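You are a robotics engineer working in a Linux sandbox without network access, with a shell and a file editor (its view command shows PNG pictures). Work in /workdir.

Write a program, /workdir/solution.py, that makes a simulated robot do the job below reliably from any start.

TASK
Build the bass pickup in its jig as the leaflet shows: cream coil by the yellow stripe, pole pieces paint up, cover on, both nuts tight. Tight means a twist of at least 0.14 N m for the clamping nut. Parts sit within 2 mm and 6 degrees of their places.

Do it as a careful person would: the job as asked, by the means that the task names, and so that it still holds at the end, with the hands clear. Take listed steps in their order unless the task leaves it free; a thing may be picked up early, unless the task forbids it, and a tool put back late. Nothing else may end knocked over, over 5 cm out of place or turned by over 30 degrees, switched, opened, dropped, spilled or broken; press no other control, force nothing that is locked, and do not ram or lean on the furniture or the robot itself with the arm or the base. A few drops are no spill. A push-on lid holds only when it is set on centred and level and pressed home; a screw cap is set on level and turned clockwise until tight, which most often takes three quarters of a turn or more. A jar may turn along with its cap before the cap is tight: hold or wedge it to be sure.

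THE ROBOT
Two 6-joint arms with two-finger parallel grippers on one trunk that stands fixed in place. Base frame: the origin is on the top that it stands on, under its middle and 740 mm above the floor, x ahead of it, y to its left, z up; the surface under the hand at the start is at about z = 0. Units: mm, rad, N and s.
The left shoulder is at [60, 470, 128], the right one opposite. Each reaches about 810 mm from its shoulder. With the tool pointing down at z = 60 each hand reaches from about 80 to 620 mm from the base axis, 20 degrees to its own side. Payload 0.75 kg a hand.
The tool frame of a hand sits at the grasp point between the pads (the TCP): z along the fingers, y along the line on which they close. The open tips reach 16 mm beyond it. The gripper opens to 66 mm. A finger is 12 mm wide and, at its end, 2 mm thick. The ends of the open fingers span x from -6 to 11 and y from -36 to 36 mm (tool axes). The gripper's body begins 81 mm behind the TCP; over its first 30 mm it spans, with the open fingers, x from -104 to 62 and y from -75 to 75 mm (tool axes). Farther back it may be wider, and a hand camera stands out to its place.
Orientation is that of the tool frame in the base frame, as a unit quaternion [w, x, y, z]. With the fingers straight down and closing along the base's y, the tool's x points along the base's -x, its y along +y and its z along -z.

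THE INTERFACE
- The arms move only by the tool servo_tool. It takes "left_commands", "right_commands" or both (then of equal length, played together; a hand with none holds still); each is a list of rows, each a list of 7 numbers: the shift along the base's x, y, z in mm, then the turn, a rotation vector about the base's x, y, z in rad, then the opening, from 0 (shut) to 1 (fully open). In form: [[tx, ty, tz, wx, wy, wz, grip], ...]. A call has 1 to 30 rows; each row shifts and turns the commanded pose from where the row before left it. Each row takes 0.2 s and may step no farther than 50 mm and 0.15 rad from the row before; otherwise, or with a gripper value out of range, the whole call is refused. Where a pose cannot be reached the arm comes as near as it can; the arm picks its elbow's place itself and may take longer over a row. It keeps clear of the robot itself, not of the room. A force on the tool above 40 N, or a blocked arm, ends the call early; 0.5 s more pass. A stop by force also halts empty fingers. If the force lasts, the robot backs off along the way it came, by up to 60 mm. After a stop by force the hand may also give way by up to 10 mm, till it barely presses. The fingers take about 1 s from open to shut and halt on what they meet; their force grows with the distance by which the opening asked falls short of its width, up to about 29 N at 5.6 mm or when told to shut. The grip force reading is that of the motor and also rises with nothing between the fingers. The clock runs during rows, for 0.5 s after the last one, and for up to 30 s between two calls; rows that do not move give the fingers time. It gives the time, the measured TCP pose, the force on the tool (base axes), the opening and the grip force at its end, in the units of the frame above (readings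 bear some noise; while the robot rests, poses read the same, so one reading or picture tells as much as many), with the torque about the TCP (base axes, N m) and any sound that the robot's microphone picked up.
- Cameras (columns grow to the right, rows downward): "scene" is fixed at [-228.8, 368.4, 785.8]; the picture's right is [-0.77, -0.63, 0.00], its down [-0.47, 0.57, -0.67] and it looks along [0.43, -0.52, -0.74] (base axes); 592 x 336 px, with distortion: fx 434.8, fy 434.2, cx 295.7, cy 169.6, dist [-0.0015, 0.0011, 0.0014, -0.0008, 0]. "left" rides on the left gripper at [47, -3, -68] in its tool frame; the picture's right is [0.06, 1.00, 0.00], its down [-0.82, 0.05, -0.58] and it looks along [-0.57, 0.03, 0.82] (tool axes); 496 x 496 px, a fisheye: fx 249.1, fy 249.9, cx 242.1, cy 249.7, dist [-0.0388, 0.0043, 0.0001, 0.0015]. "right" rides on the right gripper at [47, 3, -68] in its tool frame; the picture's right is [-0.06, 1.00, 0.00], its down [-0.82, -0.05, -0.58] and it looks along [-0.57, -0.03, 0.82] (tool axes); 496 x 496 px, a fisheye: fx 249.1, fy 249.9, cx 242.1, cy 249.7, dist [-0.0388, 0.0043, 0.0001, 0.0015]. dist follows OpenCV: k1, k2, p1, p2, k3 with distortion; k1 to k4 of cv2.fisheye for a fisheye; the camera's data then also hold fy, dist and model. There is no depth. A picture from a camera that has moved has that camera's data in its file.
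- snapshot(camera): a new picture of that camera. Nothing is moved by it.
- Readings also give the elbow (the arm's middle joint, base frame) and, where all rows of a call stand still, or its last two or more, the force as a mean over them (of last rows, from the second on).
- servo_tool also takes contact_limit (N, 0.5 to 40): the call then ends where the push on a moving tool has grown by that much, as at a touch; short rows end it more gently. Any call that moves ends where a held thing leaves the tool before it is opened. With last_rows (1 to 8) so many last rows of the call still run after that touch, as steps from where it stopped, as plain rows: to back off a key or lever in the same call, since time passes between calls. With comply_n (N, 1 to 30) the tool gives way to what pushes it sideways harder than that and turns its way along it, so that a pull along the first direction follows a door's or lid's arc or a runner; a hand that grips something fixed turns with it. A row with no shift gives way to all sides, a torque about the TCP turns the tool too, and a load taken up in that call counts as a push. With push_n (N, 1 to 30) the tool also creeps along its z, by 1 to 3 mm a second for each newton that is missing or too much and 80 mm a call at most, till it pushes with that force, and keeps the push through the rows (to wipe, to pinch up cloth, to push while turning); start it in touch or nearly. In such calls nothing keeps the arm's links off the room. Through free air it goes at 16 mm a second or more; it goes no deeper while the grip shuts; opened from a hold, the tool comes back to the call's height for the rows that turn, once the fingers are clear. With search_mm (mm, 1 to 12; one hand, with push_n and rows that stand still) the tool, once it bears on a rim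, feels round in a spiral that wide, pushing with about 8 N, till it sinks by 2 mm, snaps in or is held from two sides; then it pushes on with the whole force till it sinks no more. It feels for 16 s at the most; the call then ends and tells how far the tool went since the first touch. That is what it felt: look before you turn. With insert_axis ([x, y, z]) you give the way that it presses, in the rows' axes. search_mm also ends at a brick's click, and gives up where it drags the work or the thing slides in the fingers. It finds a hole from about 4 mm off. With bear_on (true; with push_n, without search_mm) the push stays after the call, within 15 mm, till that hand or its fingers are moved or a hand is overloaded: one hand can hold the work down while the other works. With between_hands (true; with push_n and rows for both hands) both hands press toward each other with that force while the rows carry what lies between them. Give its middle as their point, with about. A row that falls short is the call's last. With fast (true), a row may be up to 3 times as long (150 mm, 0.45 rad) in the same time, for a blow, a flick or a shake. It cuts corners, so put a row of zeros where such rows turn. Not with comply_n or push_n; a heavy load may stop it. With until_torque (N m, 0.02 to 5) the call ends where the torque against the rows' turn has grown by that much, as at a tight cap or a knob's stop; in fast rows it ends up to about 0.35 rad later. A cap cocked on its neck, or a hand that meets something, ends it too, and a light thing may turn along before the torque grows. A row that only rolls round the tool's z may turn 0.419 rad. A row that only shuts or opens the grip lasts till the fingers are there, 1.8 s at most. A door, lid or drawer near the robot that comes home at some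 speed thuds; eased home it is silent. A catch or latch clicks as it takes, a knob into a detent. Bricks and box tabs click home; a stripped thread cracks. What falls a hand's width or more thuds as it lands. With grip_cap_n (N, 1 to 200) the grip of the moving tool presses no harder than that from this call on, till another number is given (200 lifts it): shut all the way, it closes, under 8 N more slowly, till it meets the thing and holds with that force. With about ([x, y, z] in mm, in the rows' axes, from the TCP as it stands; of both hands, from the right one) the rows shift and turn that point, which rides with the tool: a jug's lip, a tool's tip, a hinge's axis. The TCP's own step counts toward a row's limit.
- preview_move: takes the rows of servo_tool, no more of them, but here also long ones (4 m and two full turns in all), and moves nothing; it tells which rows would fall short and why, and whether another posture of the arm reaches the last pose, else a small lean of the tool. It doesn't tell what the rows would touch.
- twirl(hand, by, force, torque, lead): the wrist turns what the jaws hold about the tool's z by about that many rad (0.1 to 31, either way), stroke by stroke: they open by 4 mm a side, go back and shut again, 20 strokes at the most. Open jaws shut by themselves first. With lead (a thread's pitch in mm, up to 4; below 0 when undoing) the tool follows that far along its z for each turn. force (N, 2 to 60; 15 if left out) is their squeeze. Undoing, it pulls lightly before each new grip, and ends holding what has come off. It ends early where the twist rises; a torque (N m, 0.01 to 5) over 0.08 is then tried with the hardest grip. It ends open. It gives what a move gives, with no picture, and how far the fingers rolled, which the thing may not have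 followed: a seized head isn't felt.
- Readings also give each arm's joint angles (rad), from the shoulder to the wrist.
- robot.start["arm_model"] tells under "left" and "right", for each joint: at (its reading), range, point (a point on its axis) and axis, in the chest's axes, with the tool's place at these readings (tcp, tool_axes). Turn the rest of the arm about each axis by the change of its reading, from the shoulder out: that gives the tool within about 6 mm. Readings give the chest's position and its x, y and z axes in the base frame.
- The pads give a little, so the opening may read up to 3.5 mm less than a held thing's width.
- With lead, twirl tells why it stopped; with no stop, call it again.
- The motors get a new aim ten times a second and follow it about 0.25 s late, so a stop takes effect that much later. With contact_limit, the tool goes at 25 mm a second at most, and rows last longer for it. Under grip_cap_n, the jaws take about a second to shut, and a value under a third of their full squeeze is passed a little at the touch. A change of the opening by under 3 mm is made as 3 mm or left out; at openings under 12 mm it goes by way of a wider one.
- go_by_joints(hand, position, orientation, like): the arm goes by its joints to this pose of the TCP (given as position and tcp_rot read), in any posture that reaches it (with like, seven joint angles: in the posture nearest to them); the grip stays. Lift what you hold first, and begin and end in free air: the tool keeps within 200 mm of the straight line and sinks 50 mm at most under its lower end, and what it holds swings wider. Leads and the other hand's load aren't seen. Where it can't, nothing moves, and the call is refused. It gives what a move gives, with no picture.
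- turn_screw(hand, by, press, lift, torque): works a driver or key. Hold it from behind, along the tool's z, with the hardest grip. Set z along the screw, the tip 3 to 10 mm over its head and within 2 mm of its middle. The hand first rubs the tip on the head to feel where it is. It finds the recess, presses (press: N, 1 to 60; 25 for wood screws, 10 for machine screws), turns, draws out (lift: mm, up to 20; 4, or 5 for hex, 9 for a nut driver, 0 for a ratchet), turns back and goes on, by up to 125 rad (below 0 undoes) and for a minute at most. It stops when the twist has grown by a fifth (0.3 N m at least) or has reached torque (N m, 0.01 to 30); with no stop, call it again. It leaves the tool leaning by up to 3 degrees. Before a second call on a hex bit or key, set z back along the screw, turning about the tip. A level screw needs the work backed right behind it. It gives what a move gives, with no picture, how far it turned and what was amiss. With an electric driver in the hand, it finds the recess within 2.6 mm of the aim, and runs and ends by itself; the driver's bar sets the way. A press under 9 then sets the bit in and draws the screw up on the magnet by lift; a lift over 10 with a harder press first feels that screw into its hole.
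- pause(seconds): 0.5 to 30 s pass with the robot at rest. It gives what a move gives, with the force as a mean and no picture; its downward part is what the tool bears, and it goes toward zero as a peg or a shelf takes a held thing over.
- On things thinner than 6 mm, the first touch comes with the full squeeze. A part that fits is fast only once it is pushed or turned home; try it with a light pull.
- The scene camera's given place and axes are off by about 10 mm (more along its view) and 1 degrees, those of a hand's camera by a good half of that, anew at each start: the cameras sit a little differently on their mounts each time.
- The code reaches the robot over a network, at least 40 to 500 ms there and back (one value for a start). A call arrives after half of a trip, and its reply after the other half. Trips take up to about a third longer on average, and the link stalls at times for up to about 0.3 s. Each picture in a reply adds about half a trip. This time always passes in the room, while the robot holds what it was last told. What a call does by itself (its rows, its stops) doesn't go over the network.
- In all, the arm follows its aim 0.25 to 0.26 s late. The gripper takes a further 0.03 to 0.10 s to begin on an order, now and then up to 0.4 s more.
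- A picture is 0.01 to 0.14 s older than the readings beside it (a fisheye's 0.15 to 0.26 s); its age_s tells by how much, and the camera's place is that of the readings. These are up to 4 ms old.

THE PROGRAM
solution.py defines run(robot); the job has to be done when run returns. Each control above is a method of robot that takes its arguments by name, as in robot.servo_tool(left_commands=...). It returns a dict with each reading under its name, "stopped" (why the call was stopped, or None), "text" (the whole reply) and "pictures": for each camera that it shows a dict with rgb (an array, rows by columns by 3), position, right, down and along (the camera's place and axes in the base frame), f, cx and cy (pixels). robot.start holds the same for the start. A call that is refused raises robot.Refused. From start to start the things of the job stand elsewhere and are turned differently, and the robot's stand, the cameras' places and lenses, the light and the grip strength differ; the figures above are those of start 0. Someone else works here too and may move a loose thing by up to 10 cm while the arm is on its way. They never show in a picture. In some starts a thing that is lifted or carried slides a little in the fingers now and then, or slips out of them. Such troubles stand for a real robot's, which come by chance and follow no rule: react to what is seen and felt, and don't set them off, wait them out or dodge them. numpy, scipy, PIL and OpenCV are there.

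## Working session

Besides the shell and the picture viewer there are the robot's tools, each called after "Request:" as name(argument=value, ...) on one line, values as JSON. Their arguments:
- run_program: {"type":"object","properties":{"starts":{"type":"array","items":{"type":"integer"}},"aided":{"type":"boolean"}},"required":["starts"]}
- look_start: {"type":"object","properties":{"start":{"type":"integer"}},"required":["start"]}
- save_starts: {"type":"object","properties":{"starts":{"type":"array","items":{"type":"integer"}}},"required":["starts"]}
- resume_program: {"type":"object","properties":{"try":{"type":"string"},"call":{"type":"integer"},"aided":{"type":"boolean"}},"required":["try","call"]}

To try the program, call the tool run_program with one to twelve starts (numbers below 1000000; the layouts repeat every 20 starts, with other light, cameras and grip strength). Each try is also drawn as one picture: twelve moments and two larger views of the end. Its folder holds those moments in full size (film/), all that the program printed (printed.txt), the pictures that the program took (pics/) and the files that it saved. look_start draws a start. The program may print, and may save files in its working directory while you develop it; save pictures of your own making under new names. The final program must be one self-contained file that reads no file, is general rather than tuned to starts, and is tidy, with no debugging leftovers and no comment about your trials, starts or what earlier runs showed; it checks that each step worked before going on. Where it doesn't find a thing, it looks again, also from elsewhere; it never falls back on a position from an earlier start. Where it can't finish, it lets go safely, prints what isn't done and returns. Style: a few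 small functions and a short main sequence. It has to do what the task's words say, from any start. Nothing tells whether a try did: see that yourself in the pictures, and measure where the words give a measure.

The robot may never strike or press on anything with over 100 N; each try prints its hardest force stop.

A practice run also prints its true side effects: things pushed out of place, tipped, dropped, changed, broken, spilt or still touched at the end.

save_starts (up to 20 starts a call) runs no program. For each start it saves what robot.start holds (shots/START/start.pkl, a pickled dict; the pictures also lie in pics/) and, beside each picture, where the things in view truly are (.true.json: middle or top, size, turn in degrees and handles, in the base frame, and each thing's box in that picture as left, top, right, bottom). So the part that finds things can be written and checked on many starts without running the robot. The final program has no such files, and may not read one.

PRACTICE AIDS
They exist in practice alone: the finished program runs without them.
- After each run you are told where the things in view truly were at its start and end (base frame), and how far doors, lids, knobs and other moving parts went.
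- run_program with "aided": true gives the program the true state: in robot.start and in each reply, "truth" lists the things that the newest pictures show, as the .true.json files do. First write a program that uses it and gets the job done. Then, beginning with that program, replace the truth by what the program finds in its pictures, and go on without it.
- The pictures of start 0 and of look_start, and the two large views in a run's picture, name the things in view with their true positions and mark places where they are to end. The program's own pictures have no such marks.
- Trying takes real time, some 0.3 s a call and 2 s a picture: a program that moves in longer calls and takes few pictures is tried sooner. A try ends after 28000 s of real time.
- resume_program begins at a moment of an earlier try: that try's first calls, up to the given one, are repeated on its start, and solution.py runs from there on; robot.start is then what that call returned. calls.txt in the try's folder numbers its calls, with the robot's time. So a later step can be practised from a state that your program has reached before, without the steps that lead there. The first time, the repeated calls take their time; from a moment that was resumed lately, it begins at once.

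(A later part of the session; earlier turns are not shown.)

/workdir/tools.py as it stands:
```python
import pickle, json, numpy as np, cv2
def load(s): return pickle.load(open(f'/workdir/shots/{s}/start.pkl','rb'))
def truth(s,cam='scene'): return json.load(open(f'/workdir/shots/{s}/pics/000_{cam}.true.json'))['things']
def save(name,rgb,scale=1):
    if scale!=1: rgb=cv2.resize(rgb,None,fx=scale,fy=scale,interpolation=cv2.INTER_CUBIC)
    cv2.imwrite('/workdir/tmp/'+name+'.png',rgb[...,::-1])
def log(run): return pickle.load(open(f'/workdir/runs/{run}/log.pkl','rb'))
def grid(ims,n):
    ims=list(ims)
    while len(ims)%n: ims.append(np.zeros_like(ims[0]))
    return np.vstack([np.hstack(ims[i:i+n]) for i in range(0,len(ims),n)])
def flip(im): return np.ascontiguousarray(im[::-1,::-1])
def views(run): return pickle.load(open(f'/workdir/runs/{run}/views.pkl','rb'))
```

```bash
cd /workdir && cat src/d_vision.py src/e_finding.py | cut -c1-160 | head -420
```

```text
# -------------------------------------------------------------------- vision


def camera_pose(picture):
    return axes_pose([picture["right"], picture["down"], picture["along"]], picture["position"])


def unbloomed(rgb):
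    """A picture as floats. Where the mat shows it to be overexposed, white things are shrunk back to their true edges."""
    image = rgb.astype(np.float32)
    mat = np.median(np.r_[0, image[image[..., 1] > image[..., ::2].max(2) + 12, 1]])
    glare = np.clip((mat - 145) / 45, 0, 1) * cv2.dilate(np.float32(image.min(2) > 235), np.ones((5, 5)))
    return image + np.float32(glare[..., None]) * (cv2.erode(image, cv2.getStructuringElement(cv2.MORPH_CROSS, (3, 3))) - image)


class View:
    """A hand camera's picture, with the posture in which it was taken."""

    def __init__(self, arm, picture):
        self.arm, self.q, self.width = arm, arm.q, arm.width
        self.focal, self.centre = np.array([picture["f"], picture["fy"]]), np.array([picture["cx"], picture["cy"]])
        self.lens = np.r_[picture["dist"][::-1], 1]
        self.image = cv2.GaussianBlur(unbloomed(picture["rgb"]), (0, 0), 0.7)
        self.rim = cv2.circle(np.zeros(self.image.shape[:2], np.uint8), self.centre.astype(int).tolist(), 265, 1, -1) > 0
        self.update()

    def update(self):
        """Place the camera by the arm's present calibration and mask out the fingers."""
        self.tool = self.arm.true_pose(self.q)
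        self.camera = self.tool @ self.arm.mount()
        pieces = [piece for side in BOTH for slices in [finger_slices(self.width, side, 13)]
                  for piece in np.concatenate([slices[1:], slices[:-1]], 1)]
        fingers = self.silhouette(pieces, inv(self.arm.mount()))
        self.usable = self.rim & (cv2.dilate(fingers.astype(np.uint8), np.ones((5, 5), np.uint8)) == 0)

    def project(self, points):
        across = np.hypot(points[..., 0], points[..., 1]) + 1e-9
        angle = np.arctan2(across, points[..., 2])
        return points[..., :2] * (angle * np.polyval(self.lens, angle ** 2) / across)[..., None] * self.focal + self.centre

    def ground(self, pixels, z):
        """Where the pixels' rays meet the level z."""
        flat = (pixels - self.centre) / self.focal
        bent = angle = np.linalg.norm(flat, axis=-1) + 1e-9
        for _ in range(6):
            angle = bent / np.polyval(self.lens, angle ** 2)
        rays = np.c_[flat * (np.sin(angle) / bent)[:, None], np.cos(angle)] @ self.camera[:3, :3].T
        return self.camera[:3, 3] + rays * ((z - self.camera[2, 3]) / np.minimum(rays[:, 2], -1e-3))[:, None]

    def sample(self, pixels, image=None):
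        pixels = np.asarray(pixels, np.float32).reshape(len(pixels), -1, 2)
        image = self.image if image is None else image.astype(np.float32)
        return cv2.remap(image, pixels[..., 0], pixels[..., 1], cv2.INTER_LINEAR)

    def silhouette(self, solids, T):
        mask = np.zeros(self.rim.shape, np.uint8)
        for corners in solids:
            cv2.fillConvexPoly(mask, cv2.convexHull(np.int32(self.project(apply(T, corners)) * 8)), 1, shift=3)
        return mask > 0

    def tints(self):
        """Log red and blue over green, and log brightness, each against the mat's."""
        light = np.log(self.image + 8)
        tints = np.dstack([light[..., 0] - light[..., 1], light[..., 2] - light[..., 1], light.mean(2)])
        green = self.usable & (tints[..., 0] < -0.08) & (tints[..., 1] < -0.1)
        return np.moveaxis(tints - np.median(tints[green if green.any() else self.rim], 0), 2, 0)

    def match(self, shape, T, reach, others):
        """For each visible edge point, the nearest strong edge across it within reach (pixels)."""
        eye = inv(T)[:3, 3]
        points, tangents = shape.edges(eye)
        pixels = self.project(apply(T, points))
        shown = ~shape.hides(eye, points) & (self.sample(pixels, self.usable)[:, 0] > 0.99)
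        for other, place in others:
            shown &= ~other.hides(inv(place)[:3, 3], apply(inv(place) @ T, points), 0.7)
        if shown.sum() < 10:
            return None
        points, pixels = points[shown], pixels[shown]
        along = unit(self.project(apply(T, points + 0.1 * tangents[shown])) - pixels)
        across, steps = along[:, ::-1] * [-1, 1], np.arange(-reach - 1, reach + 1.1, 0.5)
        line = pixels[:, None] + steps[:, None] * across[:, None]
        profile = sum(self.sample(line + offset * along[:, None]) for offset in (-0.8, 0, 0.8)) / 3
        slope = np.linalg.norm(profile[:, 2:] - profile[:, :-2], axis=-1)
        before, middle, after, steps = slope[:, :-2], slope[:, 1:-1], slope[:, 2:], steps[2:-2]
        merit = ((middle >= after) & (middle > before)) * np.minimum(middle, 25) * np.exp(-(steps / reach) ** 2)
        best = np.arange(len(points)), merit.argmax(1)
        bend = np.minimum(before[best] - 2 * middle[best] + after[best], -1e-6)
        offset = steps[best[1]] + 0.5 * np.clip(0.5 * (before[best] - after[best]) / bend, -1, 1)
        return points, pixels + offset[:, None] * across, across, np.clip((middle[best] - 2) / 8, 0, 1) * (merit[best] > 0)

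    def misses(self, T, points, pixels, across, strength):
        """How far matched edge points miss their edges, how that changes with the pose, and how sure each match is."""
        seen = apply(T, points)
        error = ((self.project(seen) - pixels) * across).sum(1)
        slope = ((self.project(seen[:, None] + 1e-3 * T[:3, :3].T) - pixels[:, None]) * across[:, None]).sum(2)
        slope = (slope - error[:, None]) / 1e-3
        return error, np.c_[slope, np.cross(points, slope)], strength

    def fit(self, shape, start, play, reaches=(8, 5, 3, 2, 2), others=(), partners=()):
        """Fit a shape's pose in the camera frame to the edges in this picture and in those of the partner views.

        play is how far (mm, rad; in the shape's frame) it may be from start. others hide it."""
        T, prior = start, np.diag(1 / np.square(play))
        frames = {view: inv(view.camera) @ self.camera for view in (self, *partners)}
        for reach in reaches:
            matches = {view: view.match(shape, frame @ T, reach, [(other, frame @ place) for other, place in others])
                       for view, frame in frames.items()}
            if matches[self] is None:
                return Fit(start, np.float64(0), 0, np.diag(np.square(play)))
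            for power in (1, 1, 2):
                error, J, strength = map(np.concatenate, zip(*(view.misses(frames[view] @ T, *found)
                                                               for view, found in matches.items() if found)))
                weight = strength / (1 + (4 * error / reach) ** 2) ** power
                H = J.T @ (J * weight[:, None]) + prior
                T = T @ motion(-np.linalg.solve(H, J.T @ (weight * error) + prior @ between(np.eye(4), inv(start) @ T)))
        good = (strength > 0.2) & (np.abs(error) < 0.8)
        return Fit(T, good.mean(), good.sum(), np.linalg.inv(H))


Fit = collections.namedtuple("Fit", "pose score count spread")


# ------------------------------------------------- finding things, calibrating

KINDS = {"cream": "coil", "black": "coil", "red": "pole", "blue": "pole"}
ROUND = ("pole", "nut")
REST_HEIGHT = {"jig": 0, "rack": 0, "plate": 14, "coil": 0, ON_EDGE: 0, "cover": 0}
# How far a pose may be off, in mm and rad along and about its own axes.
FREE = [15, 15, 15, 0.1, 0.1, 0.2]
ON_TABLE, ASKEW = [8, 8, 0.8, 0.005, 0.005, 0.2], [8, 8, 4, 0.08, 0.12, 0.2]
STANDING, LYING = [4, 4, 0.6, 0.004, 0.004, 0.001], [0.4, 4, 4, 0.2, 0.005, 0.001]
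TUMBLED, NUDGED = [4, 4, 4, 0.3, 0.3, 0.001], [1, 1, 1, 0.01, 0.01, 0.01]
ERROR_SIZES = np.r_[np.radians([1, 0.7, 0.7, 2, 2, 1.5, 0.15]), 7, 7, 7, np.radians([0.7] * 3)]

Sight = collections.namedtuple("Sight", "view name fit")


class Thing:
    def __init__(self, kind, place, name=None):
        self.kind, self.pose, self.name = kind, place, name or KINDS.get(kind, kind)
        self.shape, self.done = SHAPES[self.name], False

    @property
    def middle(self):
        return apply(self.pose, self.shape.size * Z / 2)

    @property
    def top(self):
        return apply(self.pose, self.shape.corners)[:, 2].max()

    @property
    def bottom(self):
        return apply(self.pose, self.shape.corners)[:, 2].min()

    @property
    def upright(self):
        return self.pose[2, 2] > 0.7 and self.name != ON_EDGE

    def covers(self, point, margin):
        """Whether a point lies over or under the thing."""
        return self.shape.distance(apply(inv(self.pose), [[*point[:2], self.pose[2, 3] + 1]]))[0] < margin

    def same(self, other):
        return other.kind == self.kind and self.covers(other.middle, 3)


def blobs(mask, least):
    """The pixels (column, row) of each connected patch."""
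    count, labels, stats, _ = cv2.connectedComponentsWithStats(mask.astype(np.uint8))
    return [np.argwhere(labels == label)[:, ::-1] for label in range(1, count) if stats[label, 4] >= least]


def colour_masks(view):
    """Where a view shows each paint and material. Clipped pixels have lost their tint, so they count for all light ones."""
    red, blue, light = view.tints()
    clipped = view.image[..., 0] > 248
    grey = (red > 0.14) & (red < 0.4) & (blue > -0.06)
    brass = np.uint8((blue < np.clip(0.55 * light, -0.55, -0.22)) & ((red > 0.15) | clipped))
    brass = cv2.morphologyEx(cv2.medianBlur(brass, 3), cv2.MORPH_CLOSE, np.ones((5, 5), np.uint8)) > 0
    masks = {"any": np.hypot(red, blue) > 0.17, "bare": (np.hypot(red, blue) > 0.12) | (light < -0.3),
             "teal": (blue > 0.1) & (blue < 0.35) & (red < 0.5 * blue - 0.04),
             "red": (red > 0.58) & (blue > -0.15), "blue": (blue > 0.34) & (red < 0.15), "nut": brass,
             "copper": (red > 0.55) & (blue < -0.05) & (blue > -0.5),
             "rack": (red > 0.35) & (red < 0.52) & (blue > -0.25) & (blue < 0) & (light > -0.1) | clipped & (np.abs(blue) < 0.22),
             "plate": (red > 0.14) & ((blue < -0.25) | (light > 0.6)) | clipped,
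             "cover": grey & (light > 0) | clipped & (blue > 0), "black": grey & (light < 0),
             "cream": grey & (light > 0) & ((blue < 0.14) | (light > 0.75)) | clipped & (blue > 0)}
    return {name: mask & view.usable for name, mask in masks.items()}


def sight_fingers(view):
    """Where the fingers are in the camera frame, which shows how the camera is mounted."""
    shape, usable, view.usable = finger_edges(view.width), view.usable, view.rim
    grey = view.image.mean(2)
    strength = cv2.GaussianBlur(np.minimum(np.hypot(*np.gradient(grey)), 10) * (cv2.erode(grey, np.ones((5, 5))) < 70), (0, 0), 1.5)
    start = inv(view.arm.nominal_mount)
    offsets = np.array(list(itertools.product(np.arange(-16, 16.1, 1.6), repeat=3)))
    merit = view.sample(view.project(apply(start, shape.points[::2]) + offsets[:, None]), strength).sum(1)
    fits = [view.fit(shape, shift(*offset) @ start, [8, 8, 8, 0.015, 0.015, 0.015]) for offset in offsets[np.argsort(-merit)[:30]]]
    view.usable = usable
    return Sight(view, "fingers", max(fits, key=lambda fit: fit.count))


def striped(view, T):
    """Whether a view shows the jig's yellow stripe on the side where the pose T, in the camera frame, has it."""
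    blue = (view.tints()[1].clip(-0.1, 0.2) - 0.05) * view.usable
    stripe, plain = (view.sample(view.project(apply(T, np.linspace((x, -35, 17), (x, 35, 17), 9))), blue).mean() for x in (-42, 42))
    return plain - stripe > 0.06


def sight_flat(view, name, mask, play):
    """Fits of a flat-lying shape to those patches of the mask that have about its size."""
    shape, z, sights = SHAPES[name], REST_HEIGHT[name], []
    size, (spins, least) = shape.size, ((0, 180), 0.66) if name == "jig" else ((0,), 0.72)
    for pixels in blobs(mask, 120):
        middle, sides, angle = cv2.minAreaRect(np.float32(view.ground(pixels, z + size[2] * 0.6)[:, :2]))
        if not (0.75 < max(sides) / size[1] < 1.3 and -10 < min(sides) - size[0] < 10 + size[2]):
            continue
        start = inv(view.camera) @ shift(*middle, z) @ turn(Z, angle + 90 * (sides[0] > sides[1]))
        fits = [view.fit(shape, start @ turn(Z, spin) @ shift(x, y), play, (10, 6, 4, 2, 2))
                for spin in spins for x, y in ((0, 0), (5, 0), (-5, 0), (0, 8), (0, -8))]
        fits = [fit for fit in fits if fit.score > least and fit.count > 0.5 * len(shape.points)
                and (name != "jig" or striped(view, fit.pose))]
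        sights += [Sight(view, name, max(fits, key=lambda fit: fit.count))] if fits else []
    return sights


def sight_jig(views):
    """The fits of the jig in these views."""
    for view in views:
        view.update()
    return [sight for view in views for sight in sight_flat(view, "jig", colour_masks(view)["teal"], FREE)]


def agreeing(sights):
    """The best group of sights that put the jig at about one place. The leaflet's pictures of it do not."""
    places = [sight.view.camera @ sight.fit.pose for sight in sights]
    groups = [[sight for sight, other in zip(sights, places) if np.linalg.norm(between(place, other) / np.repeat([80, 0.5], 3)) < 1]
              for place in places]
    return max(groups, key=lambda group: sum(sight.fit.score ** 4 for sight in group), default=[])


def sight_level_things(view):
    """Free fits of the big things that lie level, which show how the camera is tilted and how high it is."""
    mask = colour_masks(view)["any"]
    return [Sight(view, name, view.fit(SHAPES[name], sight.fit.pose, FREE, (2,))) for name in ("rack", "plate", "cover")
            for sight in sight_flat(view, name, mask, [8, 8, 3, 0.02, 0.02, 0.2]) if sight.fit.score > 0.82]


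def calibrate(arms, jig, sights):
    """Fit both arms' errors and the jig's place to all sights. The jig stays put, and all else lies level."""
    weights = []
    for _, name, fit in sights:
        noise = {"fingers": [0.02] * 3 + [1e-4] * 3, "jig": [0.3] * 3 + [1e-3] * 3}.get(name, [99, 99, 0.4, 1e-3, 1e-3, 9])
        weights.append(np.linalg.cholesky(np.linalg.inv(fit.spread + np.diag(np.square(noise)))).T)

    def misses(x):
        errors, result = dict(zip(arms, x[3:].reshape(-1, 13) * ERROR_SIZES)), [x[3:]]
        cameras = {view: view.arm.true_pose(view.q, errors[view.arm]) @ view.arm.mount(errors[view.arm])
                   for view in {sight.view for sight in sights}}
        for (view, name, fit), weight in zip(sights, weights):
            seen = (view.arm.mount(errors[view.arm]) if name == "fingers" else cameras[view]) @ fit.pose
            known = (np.eye(4) if name == "fingers" else shift(*x[:2]) @ turn(Z, x[2]) if name == "jig"
                     else levelled(seen, REST_HEIGHT[name]))
            result.append(weight @ between(np.eye(4), inv(seen) @ known))
        return np.concatenate(result)

    start = np.concatenate([jig.pose[:2, 3], [heading(jig.pose[:3, 0])]] + [arm.errors / ERROR_SIZES for arm in arms])
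    x = least_squares(misses, start, loss="soft_l1", f_scale=2, ftol=1e-4, max_nfev=25).x
    jig.pose = shift(*x[:2]) @ turn(Z, x[2])
    for arm, errors in zip(arms, x[3:].reshape(-1, 13)):
        arm.errors = errors * ERROR_SIZES
    return misses(x)


COUNTS = {"red": 4, "blue": 4, "nut": 2}
PITS = {"rack": RACK_FLOOR, "coil": 0}
COLOURED = {"pole": (SHAPES["pole"].solids()[1:], 15 * Z), "nut": (SHAPES["nut"].solids(), 18 * Z)}


def lying(name, angle, rise=0):
    """A pole or a nut on its side, with its middle over the origin and its top end toward the angle, raised by so many degrees."""
    radius, _, length = SHAPES[name].drums[-1]
    return shift(z=min(radius, 10.8) - rise / 12) @ turn(Z, angle) @ turn(Y, 90 - rise) @ shift(z=-length / 2)


def rolled_level(place):
    """A round thing's pose, rolled about its axis till its y is level and its x points down."""
    return place @ turn(Z, heading(-place[2, :2]))


def level(things, point):
    """The height of the surface under a point."""
    return max([0] + [thing.pose[2, 3] + high[2] for thing in things for low, high in thing.shape.boxes
                      if (np.abs(apply(inv(thing.pose), point) - (low + high) / 2) < (high - low) / 2)[:2].all()])


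def attitudes(name, flat):
    """The ways in which a pole or a nut can rest, each with the height of the surface there and how odd it is."""
    ways = [np.eye(4), shift(z=SHAPES[name].size[2]) @ turn(X, 180)]
    ways += [lying(name, angle, rise) for angle in range(0, 360, 20) for rise in {"pole": [0], "nut": [0, 15.5]}[name]]
    levels = {0} | {round(thing.pose[2, 3] + high[2]) for thing in flat for _, high in thing.shape.boxes}
    pits = {(round(thing.pose[2, 3] + PITS[thing.name]), round(thing.top)) for thing in flat
            if thing.name in PITS and thing.done and name == "pole"}
    return ([(shift(z=z) @ way, z, 0.12 * (z > 0) + 0.05 * (way[2, 2] < -0.9)) for z in levels for way in ways]
            + [(shift(z=floor), rim, 0) for floor, rim in pits])


def play_of(name, place):
    if name in ROUND:
        return STANDING if abs(place[2, 2]) > 0.9 else LYING
    return ON_TABLE if place[2, 2] > 0.9995 else np.multiply(ASKEW, [1, 1, 1, 1, 0.02 if name == ON_EDGE else 1, 1])


def overlap(view, masks, kind, place):
    """How well a pole or a nut at this place agrees with a view's colours; None if it is out of sight.

    A pole that stands on its head hides its paint, so it is told by its whole outline and its unpainted foot."""
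    name, T = KINDS.get(kind, kind), inv(view.camera) @ place
    on_head = name == "pole" and place[2, 2] < -0.95
    outlines = [view.project(apply(T, corners)) for corners in (SHAPES[name].solids() if on_head else COLOURED[name][0])]
    low, high = np.int32(np.vstack(outlines).min(0)) - 4, np.int32(np.vstack(outlines).max(0)) + 6
    window = np.s_[low[1]:high[1], low[0]:high[0]]
    if low.min() < 0 or high.max() > len(view.rim) or (high - low).max() < 16:
        return None
    mask, usable = masks["bare" if on_head else kind][window], view.usable[window]
    drawn = np.zeros(usable.shape, np.uint8)
    for outline in outlines:
        cv2.fillConvexPoly(drawn, cv2.convexHull(np.int32((outline - low) * 8)), 1, shift=3)
    if usable[drawn > 0].mean() < 0.8:
        return None
    if on_head:
        foot = 1 - view.sample(view.project(apply(T, 2.5 * circle(4))), masks["red"] | masks["blue"]).mean()
    else:
        foot = 0.75 + 0.25 * view.sample(view.project(apply(T, np.linspace(2 * Z, 7 * Z, 4))), masks["bare"]).mean()
    return (mask & (drawn > 0)).sum() / (mask | (drawn > 0) & usable).sum() * foot


def tumble(place, pivot, merit):
    """The pose near this one with the greatest merit. Found by random descent."""
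    random, best = np.random.default_rng(0), (merit(place), place)
    for size in np.geomspace(1, 0.15, 200):
        place = best[1] @ pivot @ motion(size * random.normal(size=6) * [3, 3, 3, 0.4, 0.4, 0]) @ inv(pivot)
        best = max(best, (merit(place), place), key=lambda choice: choice[0])
    return best[1]


def agreement(views, masks, kind, place):
    """How well a pole or a nut at this place agrees with the colours in the views that show it best."""
    scores = [overlap(view, masks[view], kind, place) for view in views]
    scores = sorted((score for score in scores if score is not None), reverse=True)
    count = max(2, round(0.6 * len(scores)))
    return sum(scores[:count]) / count


def explain(view, pixel, views, masks, kind, flat):
    """The place of a pole or a nut that best explains a patch of colour at this pixel, with a score."""
    name, merit = KINDS.get(kind, kind), functools.partial(agreement, views, masks, kind)
    shape, centre, rests = SHAPES[name], COLOURED[name][1], attitudes(name, flat)
    middles = {z: view.ground(pixel, z)[0] for z in {apply(rest, centre)[2].round() for rest, _, _ in rests}}
    levels = {z: level(flat, middle) for z, middle in middles.items()}
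    places = [(shift(*(middles[z] - apply(rest, centre))[:2]) @ rest, odd) for rest, surface, odd in rests
              for z in [apply(rest, centre)[2].round()] if abs(levels[z] - surface) < 1.5]
    ranked = sorted(((merit(place) - odd, place, odd) for place, odd in places), key=lambda choice: -choice[0])
    starts = [(place, play_of(name, place), odd) for score, place, odd in ranked[:5] if score > 0.33]
    close = [other for other in views if other is not view and np.linalg.norm(other.camera[:3, 3] - view.ground(pixel, 12)) < 250]
    close, choices = close[:3] * (len(views) <= 4), []
    for place, _, _ in starts[:2] if len(close) > 1 else ():
        gaps = [thing.shape.distance(apply(inv(thing.pose) @ place, shape.corners)).min() for thing in flat]
        propped = abs(place[2, 2]) < 0.9 and min(gaps) < 1
        if propped or ranked[0][0] < 0.75:
            starts.append((tumble(place, shift(*centre), merit), TUMBLED, 0.05 if propped else 0.13))
    for place, play, odd in starts:
        place = view.camera @ view.fit(shape, inv(view.camera) @ place, play, (5, 3, 3, 2), partners=close).pose
        sharp = np.mean([seer.fit(shape, inv(seer.camera) @ place, NUDGED, (3, 2)).score for seer in [view] + close])
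        if apply(place, shape.corners)[:, 2].min() > -4 and (sharp > 0.42 or odd == 0):
            choices.append((merit(place) + 0.3 * sharp - odd, rolled_level(place)))
            log("   round", kind, odd, odd, merit(place), sharp, place)
    return max(choices, key=lambda choice: choice[0], default=(0, None))


def spot_small(views, masks, kind, ground, flat, known):
    """The poles of one colour, or the nuts, whose places agree with all views and are not known yet."""
    name, found = KINDS.get(kind, kind), [(np.inf, place) for place in known]
    width, centre = SHAPES[name].size[0], COLOURED[name][1]
    for view in views:
        taken = view.silhouette([apply(place, corners) for place in known for corners in COLOURED[name][0]], inv(view.camera))
        masks[view][kind] &= cv2.dilate(np.uint8(taken), np.ones((5, 5), np.uint8)) == 0
    patches = [(view, pixels) for view in views for pixels in blobs(masks[view][kind], 12 if name == "pole" else 60)]
    for view, pixels in sorted(patches, key=lambda patch: -len(patch[1])) * (len(known) < COUNTS[kind]):
        pixel = pixels.mean(0)[None]
        spot = view.ground(pixel, 12)[0]
        area = len(pixels) * np.sum((spot - view.camera[:3, 3]) ** 2) / view.focal.prod()
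        settled = [apply(place, centre) for score, place in found if score > 0.85]
        if (area < {"pole": 400, "nut": 1500}[name] and ground.room(spot[None])[0] > 2
                and all(np.linalg.norm(view.ground(pixel, other[2])[0] - other) > width / 2 + 4 for other in settled)):
            score, place = explain(view, pixel, views, masks, kind, flat)
            rivals = [score > 0.63 and np.linalg.norm(apply(place - other, centre)) < 0.9 * width for _, other in found]
            if score > max([0.63] + [other for (other, _), rival in zip(found, rivals) if rival]):
                found = [choice for choice, rival in zip(found, rivals) if not rival] + [(score, place)]
    return [Thing(kind, place) for _, place in sorted(found, key=lambda choice: -choice[0])[len(known):COUNTS[kind]]]


def cover_paint(views, paints, name, ground, known):
    """Poses of a flat thing, the best first, at which it fills a patch of its paint in all views. Found by random descent."""
    low, high = SHAPES[name].boxes[0]
    half, random = (high - low) / 2, np.random.default_rng(0)
    grid = np.array(list(itertools.product((-1, 0, 1), np.linspace(-1, 1, 7), [0])))
    rim = grid[np.abs(grid).max(1) == 1]
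    probes = np.vstack([grid * (half - 3), rim * half + 6 * np.trunc(rim)])
    weights = np.r_[np.ones(len(grid)) / len(grid), -np.ones(len(rim)) / len(rim)]
    solids = [apply(thing.pose, corners) for thing in known for corners in thing.shape.solids()[thing.name == "jig":]]
    maps = {view: cv2.GaussianBlur(paints[view] * (2 - 0.7 * view.silhouette(solids, inv(view.camera))) - view.usable, (0, 0), 1.5)
            for view in views}
    seeds = np.vstack([view.ground(np.argwhere(paints[view][::3, ::3])[:, ::-1] * 3, 15) for view in views])
    seeds = seeds[(ground.room(seeds) > 0) & (np.hypot(seeds[:, 0] - 250, 0.7 * seeds[:, 1]) < 360)]
    cells = np.unique(np.round(seeds / 15), axis=0, return_index=True)[1]
    if len(cells) == 0:
```

```bash
cd /workdir && cat show.py; grep -n "STOP\|ODD" runs/099_start1076/log.txt | cut -c1-200; grep -B8 -A3 "STOP" runs/099_start1076/log.txt | cut -c1-160 | head -60
```

```text
import sys
from harness import *
from tools import save,grid,flip
from off import overlay
class R: start=None; Refused=Exception
def bench(path='016_start0/ck_explored.pkl'):
    b=restore(R,path)
    for a in b.arms: a.load=None
    return b
def logof(run):
    f=open(f'/workdir/runs/{run}/log.pkl','rb'); L=[]
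    while f.peek(1): e=pickle.load(f); L+=e if isinstance(e,list) else [e]
    return L
if __name__=='__main__':
    L=logof(sys.argv[1]); idx=[int(i) for i in sys.argv[2].split(',')]; ims=[]
    for i in idx:
        im=flip(L[i]['pic']['rgb']); cv2.putText(im,f"{i} {L[i]['tag']}",(4,16),0,.55,(255,255,0),1,cv2.LINE_AA); ims.append(im)
    save('s',grid(ims,min(3,len(ims))))
def crop(v,rgb,P,extra=None,r=45,sc=5):
    c=v.project(apply(inv(v.camera),[P]))[0]
    M=np.array([[-sc,0,(c[0]+r)*sc],[0,-sc,(c[1]+r)*sc]],float)
    im=cv2.warpAffine(rgb,M,(2*r*sc,2*r*sc),flags=cv2.INTER_CUBIC)
    if extra is not None and len(extra):
        for p in v.project(apply(inv(v.camera),extra)): cv2.circle(im,tuple(np.int32((M@[*p,1])*16).tolist()),22,(255,0,255),-1,cv2.LINE_AA,4)
    return im
def shown(v,shape,T):
    eye=apply(inv(T),v.camera[:3,3]); P,_=shape.edges(eye); return apply(T,P[~shape.hides(eye,P)])
def gam(im,g=.6): return (255*(im/255.)**g).astype(np.uint8)
632:ODD 539 stopped in row 4 (right hand) the force on the tool passed its limit at 40 N (the readings are from after the stop); the commanded pose is now the measured one
633:STOP right [ 383.12 -315.26   61.88] stopped in row 4 (right hand): the force on the tool passed its limit at 40 N (the readings are from after the stop); the commanded pose is now the measured on
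941:ODD 610 stopped in row 5 (right hand) the force on the tool passed its limit at 40 N (the readings are from after the stop); the commanded pose is now the measured one
942:STOP right [ 384.25 -279.97   35.75] stopped in row 5 (right hand): the force on the tool passed its limit at 40 N (the readings are from after the stop); the commanded pose is now the measured on
1505:ODD 1457 stopped in row 7 (left hand) the torque grew by the amount asked; the commanded pose is now the measured one
1506:STOP left [254.98  59.23  69.83] stopped in row 7 (left hand): the torque grew by the amount asked; the commanded pose is now the measured one
1532:ODD 1525 stopped in row 6 (right hand) the torque grew by the amount asked; the commanded pose is now the measured one
1533:STOP right [253.69 -67.12  68.07] stopped in row 6 (right hand): the torque grew by the amount asked; the commanded pose is now the measured one
STOCK cover[430,216,10] red[137,-144,10] red[116,-241,10] red[94,-158,10] red[103,-199,10] nut~[298,-165,11] nut~[303,-256,10] blue~[369,-280,5]
FETCH blue right 28.3 [ 369.13 -279.77    4.97] [ 0.02 -1.    0.  ] to [ 370. -320.    0.] lean 50
[71] track blue 0.81 70 [-0.   0.8 -2.3 -0.2  0.   0. ]
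   filled 0.89
[72] track blue 0.61 51 [-0.1  0.7 -3.1  0.5  0.  -0. ]
   filled 0.86
[73] load blue 0.40 33 [ 0.3  0.   0.   0.  -0.   0. ]
ODD 539 stopped in row 4 (right hand) the force on the tool passed its limit at 40 N (the readings are from after the stop); the commanded pose is now the measu
STOP right [ 383.12 -315.26   61.88] stopped in row 4 (right hand): the force on the tool passed its limit at 40 N (the readings are from after the stop); the c
TROUBLE stopped in row 4 (right hand): the force on the tool passed its limit at 40 N (the readings are from after the stop); the commanded pose is now the meas
checkpoint t540 call 540
[74] load blue 0.35 29 [-0.1  0.   0.  -0.   0.   0. ]
--
STOCK cover[430,216,10] red[137,-144,10] red[116,-241,10] red[94,-158,10] red[103,-199,10] nut~[302,-258,11] nut~[299,-163,11] blue~[409,-203,5]
FETCH blue right 28.3 [ 408.76 -203.05    4.84] [ 0.03 -1.    0.  ] to [ 370. -280.    0.] lean 50
[86] track blue 0.76 65 [-0.1  1.2 -1.7  0.1  0.   0. ]
   filled 0.88
[87] track blue 0.75 62 [-0.4  0.  -0.1  0.  -0.1  0. ]
   filled 0.81
[88] load blue 0.59 48 [-0.4  0.   0.  -0.   0.   0. ]
ODD 610 stopped in row 5 (right hand) the force on the tool passed its limit at 40 N (the readings are from after the stop); the commanded pose is now the measu
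STOP right [ 384.25 -279.97   35.75] stopped in row 5 (right hand): the force on the tool passed its limit at 40 N (the readings are from after the stop); the c
TROUBLE stopped in row 5 (right hand): the force on the tool passed its limit at 40 N (the readings are from after the stop); the commanded pose is now the meas
checkpoint t611 call 611
[89] load blue 0.41 34 [-0.5 -0.   0.   0.   0.   0. ]
--
  stroke 21.6 [254.78  59.31  68.4 ] 0.04 21.4 False [-0.5, 2.2, 5.5]
  stroke 27.0 [254.99  59.46  68.69] 0.05 21.4 False [-1.0, 1.8, 4.5]
[174] seated nut 0.91 61 [-0.1 -0.3  1.2  0.  -0.  -0. ]
   off [0.15 0.34 1.24] jig 0.77 127 0.84
checkpoint s13 call 1425
  stroke 5.4 [254.2   60.19  68.35] 0.07 22.8 False [-0.9, 2.2, 5.5]
  stroke 10.8 [254.44  59.88  68.89] 0.09 22.8 False [-1.2, 2.1, 5.5]
ODD 1457 stopped in row 7 (left hand) the torque grew by the amount asked; the commanded pose is now the measured one
STOP left [254.98  59.23  69.83] stopped in row 7 (left hand): the torque grew by the amount asked; the commanded pose is now the measured one
  stroke 11.5 [254.98  59.27  69.81] 0.06 21.4 True [2.9, -5.7, 2.9]
     0.07 [-0.24  0.02  0.06] 21.4
     0.08 [-0.19  0.16  0.08] 21.4
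--
  nip [ 0.    0.21  0.23  0.22  0.15  0.05 -0.02 -0.12  0.2 ] [256.05  56.98  71.22] 21.4
     0.27 [-0.04  0.55  0.02] 21.8
     0.23 [0.09 1.42 0.11] 22.4
     0.26 [0.44 2.51 0.29] 22.8
     0.21 [0.9  3.78 0.52] 22.8
  nip [0.   0.27 0.23 0.26 0.21] [255.    61.77  70.53] 22.8
  stroke 5.4 [253.46 -66.76  68.  ] 0.01 21.4 False [-0.9, -2.3, 6.4]
ODD 1525 stopped in row 6 (right hand) the torque grew by the amount asked; the commanded pose is now the measured one
STOP right [253.69 -67.12  68.07] stopped in row 6 (right hand): the torque grew by the amount asked; the commanded pose is now the measured one
  stroke 10.8 [253.61 -67.29  68.03] 0.04 22.1 True [0.0, -1.6, 0.1]
     0.23 [ 0.35 -0.13 -0.14] 21.4
     0.34 [ 0.38 -0.19 -0.06] 21.4
```

```bash
cd /workdir && sed -n 625,640p runs/099_start1076/log.txt | cut -c1-200; sed -n 938,950p runs/099_start1076/log.txt | cut -c1-200; grep -n "^53[6-9]\|^540\|^60[7-9]\|^61[01]" runs/099_start1076/calls.txt | cut -c1-420; ls runs/099_start1076 | head -30; cat src/b_arm.py
```

```text
STOCK cover[430,216,10] red[137,-144,10] red[116,-241,10] red[94,-158,10] red[103,-199,10] nut~[298,-165,11] nut~[303,-256,10] blue~[369,-280,5]
FETCH blue right 28.3 [ 369.13 -279.77    4.97] [ 0.02 -1.    0.  ] to [ 370. -320.    0.] lean 50
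[71] track blue 0.81 70 [-0.   0.8 -2.3 -0.2  0.   0. ]
   filled 0.89
[72] track blue 0.61 51 [-0.1  0.7 -3.1  0.5  0.  -0. ]
   filled 0.86
[73] load blue 0.40 33 [ 0.3  0.   0.   0.  -0.   0. ]
ODD 539 stopped in row 4 (right hand) the force on the tool passed its limit at 40 N (the readings are from after the stop); the commanded pose is now the measured one
STOP right [ 383.12 -315.26   61.88] stopped in row 4 (right hand): the force on the tool passed its limit at 40 N (the readings are from after the stop); the commanded pose is now the measured one
TROUBLE stopped in row 4 (right hand): the force on the tool passed its limit at 40 N (the readings are from after the stop); the commanded pose is now the measured one
checkpoint t540 call 540
[74] load blue 0.35 29 [-0.1  0.   0.  -0.   0.   0. ]
  lower -0.5 [-0.19  0.8   0.75] floor -4 F 8.3 r 436 pole
  lower -4 [0.98 1.51 0.6 ] floor -4 F 11.7 r 438 pole
[75] [76] [77] [78]    round blue 0.0 0.0 0.92 0.77 [[  -0.      1.      0.04  408.26]
 [  -0.      0.04   -1.   -192.41]
[87] track blue 0.75 62 [-0.4  0.  -0.1  0.  -0.1  0. ]
   filled 0.81
[88] load blue 0.59 48 [-0.4  0.   0.  -0.   0.   0. ]
ODD 610 stopped in row 5 (right hand) the force on the tool passed its limit at 40 N (the readings are from after the stop); the commanded pose is now the measured one
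STOP right [ 384.25 -279.97   35.75] stopped in row 5 (right hand): the force on the tool passed its limit at 40 N (the readings are from after the stop); the commanded pose is now the measured one
TROUBLE stopped in row 5 (right hand): the force on the tool passed its limit at 40 N (the readings are from after the stop); the commanded pose is now the measured one
checkpoint t611 call 611
[89] load blue 0.41 34 [-0.5 -0.   0.   0.   0.   0. ]
  lower -0.7 [0.08 0.63 1.28] floor -4 F 9.6 r 437 pole
  lower -4 [0.49 1.13 1.14] floor -4 F 14.7 r 438 pole
[90] [91] [92] [93]    round blue 0.0 0.0 0.89 0.76 [[   0.      1.      0.06  407.8 ]
 [  -0.      0.06   -1.   -189.51]
 [  -1.      0.      0.      4.9 ]
536:536 823.9 s servo_tool
537:537 825.2 s servo_tool
538:538 825.5 s snapshot
539:539 827.3 s servo_tool
540:540 828.4 s go_by_joints
607:607 1014.8 s servo_tool
608:608 1016.0 s servo_tool
609:609 1016.3 s snapshot
610:610 1018.3 s servo_tool
611:611 1019.4 s go_by_joints
calls.txt
ck_explored.pkl
ck_s0.pkl
ck_s1.pkl
ck_s10.pkl
ck_s11.pkl
ck_s12.pkl
ck_s13.pkl
ck_s2.pkl
ck_s3.pkl
ck_s4.pkl
ck_s5.pkl
ck_s6.pkl
ck_s7.pkl
ck_s8.pkl
ck_s9.pkl
ck_t540.pkl
ck_t611.pkl
film
film.png
log.pkl
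log.txt
pics
printed.txt
solution.py


# ---------------------------------------------------------------------- arms


JOINTS = [0, 1, 3, 4, 5, 6]
SHOULDER, WRIST = np.eye(6)[1], np.array([0, 0, 0, 1, 1, 0])
FULL_OPENING = 66.0
FOLDED = 2.25  # the elbow's angle from which on the hand may come closer to the arm's foot than the robot allows
ROW_GRID = np.repeat([0.1, np.radians(0.01)], 3)  # the robot rounds a row's numbers to these
# How far (degrees) a joint's command has to lead it to move it backward or forward.
SLACK = np.radians([[-0.12, -0.17, -0.70, -0.10, -0.25, -0.10], [0.12, 0.60, -0.10, 0.10, 0.20, 0.10]])
SHOULDER_SLACK_PER_MM, SLACK_RANGE = np.radians([-0.005, -0.0015]), np.radians([0.3, 0.5, 0.5, 0.3, 0.3, 0.3])


class Trouble(Exception):
    """A step did not work out."""


SETBACKS = Trouble, ValueError  # the latter comes from a fit that has broken down


class Arm:
    """One arm: its kinematics, their calibration, and moves that allow for the joints' friction."""

    def __init__(self, robot, hand):
        self.robot, self.hand = robot, hand
        model, chest = robot.start["arm_model"][hand], np.array(robot.start["chest position"])
        self.axes = unit(np.array(model["axis"])[JOINTS])
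        self.points = np.array(model["point"])[JOINTS] + chest
        self.zero, self.range = np.array(model["at"])[JOINTS], np.array(model["range"])[JOINTS]
        self.flange = axes_pose(model["tool_axes"], model["tcp"] + chest)
        self.side = np.sign(self.points[0, 1])
        self.clockwise = np.eye(6)[5] * np.sign(self.axes[5] @ self.flange[:3, 2])
        self.errors = np.zeros(13)  # six joint offsets, the shoulder's sag, the camera's mount
        self.slack = SLACK.copy()
        self.opening, self.held = FULL_OPENING, None
        self.load = self.taken = self.source = None  # the held thing's pose: in the fingers now, when taken, and on the table
        self.read(robot.start)
        self.command = self.chain(self.q)[0]
        self.nominal_mount = inv(self.command) @ camera_pose(robot.start["pictures"][hand])

    def chain(self, q):
        """The tool pose, its Jacobian and the joints' places at these joint angles."""
        T, axes, points = np.eye(4), [], []
        for axis, point, angle in zip(self.axes, self.points, q - self.zero):
            axes.append(T[:3, :3] @ axis)
            points.append(apply(T, point))
            rotation = cv2.Rodrigues(axis * angle)[0]
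            T = T @ pose(rotation, point - rotation @ point)
        T = T @ self.flange
        return T, np.vstack([np.cross(axes, T[:3, 3] - points).T, np.transpose(axes)]), np.array(points)

    def reach(self, q):
        return np.linalg.norm(self.chain(q)[2][4, :2] - self.points[0, :2])

    def true_pose(self, q, errors=None):
        errors = self.errors if errors is None else errors
        sag = SHOULDER * errors[6] * (self.reach(q) - 450) / 200
        return self.chain(q + errors[:6] + sag)[0]

    def mount(self, errors=None):
        return motion((self.errors if errors is None else errors)[7:]) @ self.nominal_mount

    @property
    def tool(self):
        return self.true_pose(self.q)

    @property
    def roll(self):
        return self.q @ self.clockwise

    def solve(self, T, q):
        """The joint readings, near q, that truly put the tool at T; None if there are none."""
        for _ in range(25):
            miss = between(self.true_pose(q), T)
            if np.abs(miss * [1, 1, 1, 200, 200, 200]).max() < 0.02:
                inside = (q > self.range[:, 0] + 0.08) & (q < self.range[:, 1] - 0.08)
                return q if inside.all() and q[2] > 0.3 and q[4] > 0.25 else None
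            step = np.linalg.lstsq(self.chain(q + self.errors[:6])[1], miss, rcond=None)[0]
            q = q + step * min(1, 0.5 / np.abs(step).max())
        return None

    def nearby(self, T):
        """The joint readings for a pose close by."""
        q = self.solve(T, self.q)
        if q is None:
            raise Trouble("a pose is out of reach")
        return q

    def swung(self, q, z):
        """The posture q with the shoulder alone turned to put the tool at the height z."""
        return q + SHOULDER * (z - self.true_pose(q)[2, 3]) / self.chain(q)[1][2, 1]

    def posture(self, T):
        """The joint readings of the usual elbow-up posture for T, or None."""
        wrist = apply(T, [0, 0, -200]) - self.points[0]
        bearing = np.arctan2(wrist[1], wrist[0])
        now = self.chain(self.zero)[2][4] - self.points[0]
        q = np.array([self.zero[0] + self.axes[0, 2] * (bearing - np.arctan2(now[1], now[0])), 0.4, 1.3, 0, 1.4, 0])
        roll = between(self.chain(q)[0], T)[3:] @ self.chain(q)[1][3:, 5]
        for q[5] in (roll, roll - np.sign(roll) * 2 * np.pi):
            found = self.solve(T, q.copy())
            if found is not None:
                return found
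        return None

    def barred(self, path):
        """For postures along a path, up to its last, whether the robot would stop short of them to keep clear of itself."""
        if max(q[2] for q in path) > FOLDED:
            poses = [self.command] + [self.chain(q)[0] for q in path[::-1 - len(path) // 30][::-1]]
            rows = [[*between(a, b).tolist(), self.opening / FULL_OPENING] for a, b in zip(poses, poses[1:])]
            with contextlib.suppress(self.robot.Refused):
                text = self.robot.preview_move(**{self.hand + "_commands": rows})["text"]
                return [str(row + 1) in re.findall(r"\d+", text.partition("(")[0]) for row in range(len(rows))]
        return [False]

    def read(self, reply):
        """Take the joint angles that agree best with a reply's joint and pose readings."""
        hand = self.hand
        seen = pose(Rotation.from_quat(np.roll(reply[hand + "_tcp_rot"], -1)).as_matrix(), reply[hand + "_position"])
        q = np.array(reply[hand + "_joint angles"])[JOINTS]
        T, J, _ = self.chain(q)
        weight = 1 / np.array([0.1] * 3 + [0.001] * 3)
        self.q = q + np.linalg.lstsq(np.vstack([J * weight[:, None], np.eye(6) / 0.0007]),
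                                     np.r_[between(T, seen) * weight, np.zeros(6)], rcond=None)[0]
        self.width, self.reply = reply[hand + "_gripper_width"], reply

    def gap(self):
        """How far each joint's command leads it."""
        T, J, _ = self.chain(self.q)
        gap = np.linalg.solve(J, between(T, self.command))
        return gap + np.linalg.solve(J, between(self.chain(self.q + gap)[0], self.command))

    def leads(self, q):
        leads = self.slack.copy()
        leads[:, 1] += SHOULDER_SLACK_PER_MM * self.reach(q)
        return leads

    def anchor(self):
        """Set the robot's commanded pose to a known one that holds the arm where it is, if the robot agrees."""
        T = self.chain(self.q + self.leads(self.q).mean(0))[0]
        place, quaternion = T[:3, 3].round(1), np.roll(Rotation.from_matrix(T[:3, :3]).as_quat(), 1)
        with contextlib.suppress(self.robot.Refused):
            self.read(self.robot.go_by_joints(hand=self.hand, position=place.tolist(), orientation=quaternion.tolist(),
                                              like=list(self.reply[self.hand + "_joint angles"])))
            self.command = pose(T[:3, :3], place)

    def send(self, commands, rest=2, **options):
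        """Play commanded joint angles as rows. Gives why the robot stopped early, or None."""
        rows, grip = [], self.opening / FULL_OPENING
        for q in commands:
            T = self.chain(q)[0]
            step = between(self.command, T)
            count = int(np.ceil(max(np.linalg.norm(step[:3]) / 45, np.linalg.norm(step[3:]) / 0.14, 1e-6)))
            for left in range(count, 0, -1):
                step = np.round(between(self.command, T) / left / ROW_GRID) * ROW_GRID
                rows.append([*step.tolist(), grip])
                self.command = displaced(self.command, step)
        rows += [[0.0] * 6 + [grip]] * rest
        for first in range(0, len(rows), 30):
            self.read(self.robot.servo_tool(**{self.hand + "_commands": rows[first:first + 30]}, **options))
            short = [key for key in self.reply if "out of reach" in key]
            if self.reply["stopped"] or short:
                why = self.reply["stopped"] or short[0]
                log("STOP", self.hand, self.tool[:3, 3], self.reply["stopped"] or [line for line in self.reply["text"].split("\n") if "reach" in line])
                self.command = self.chain(self.q)[0]
                self.anchor()
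                return why
        return None

    def follow(self, path, rest=2, **options):
        """Move through joint angles, each joint led by as much as its friction takes."""
        q, gap, commands = self.q, self.gap(), []
        for goal in path:
            back, forward = self.leads(goal)
            lead = back + (forward - back) * np.clip(0.5 + (goal - q) / np.radians(0.3), 0, 1)
            if np.abs(lead - gap).max() > np.radians(0.3):
                commands.append(q + 0.85 * lead + 0.15 * gap)
            commands.append(goal + lead)
            q, gap = goal, lead
        return self.send(commands, rest, **options)

    def settle(self, T, within=0.3, tries=6):
        """Bring the tool to T through free air, learning the leads as it goes. Gives the miss (mm)."""
        for _ in range(tries):
            goal, miss = self.nearby(T), between(self.tool, T)
            if np.linalg.norm(miss[:3]) < within and np.linalg.norm(miss[3:]) < within * 0.02:
                break
            share = np.clip(0.5 + (goal - self.q) / np.radians(0.3), 0, 1)
            why = self.follow([goal], rest=3)
            if why is None:
                learned = self.slack + 0.3 * np.array([1 - share, share]) * np.clip(goal - self.q, -0.01, 0.01)
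                self.slack = np.clip(learned, SLACK - SLACK_RANGE, SLACK + SLACK_RANGE)
            elif "out of reach" not in why:
                raise Trouble(why)
        return np.linalg.norm(between(self.tool, T)[:3])

    def go(self, path, rest):
        """Follow a path to its end."""
        why = "a pose is out of reach" if path is None else self.follow(path, rest)
        if why:
            raise Trouble(why)

    def move(self, T, rest=2):
        """Go straight to a pose close by."""
        self.go(self.line(self.q, self.nearby(T)), rest)

    def set_jaws(self, opening):
        self.opening = opening
        self.send([], rest=1)
        self.send([], rest=2)

    def line(self, start, end):
        """Joint angles along the tool's straight line from one posture to another, or None."""
        a, b = self.true_pose(start)[:3, 3], self.true_pose(end)[:3, 3]
        count = int(max(np.linalg.norm(b - a) / 30, np.abs(end - start).max() / 0.13)) + 1
        path = []
        for share in np.linspace(0, 1, count + 1)[1:]:
            q = start + share * (end - start)
            path.append(self.solve(pose(self.true_pose(q)[:3, :3], a + share * (b - a)), q))
            if path[-1] is None:
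                return None
        return path
```

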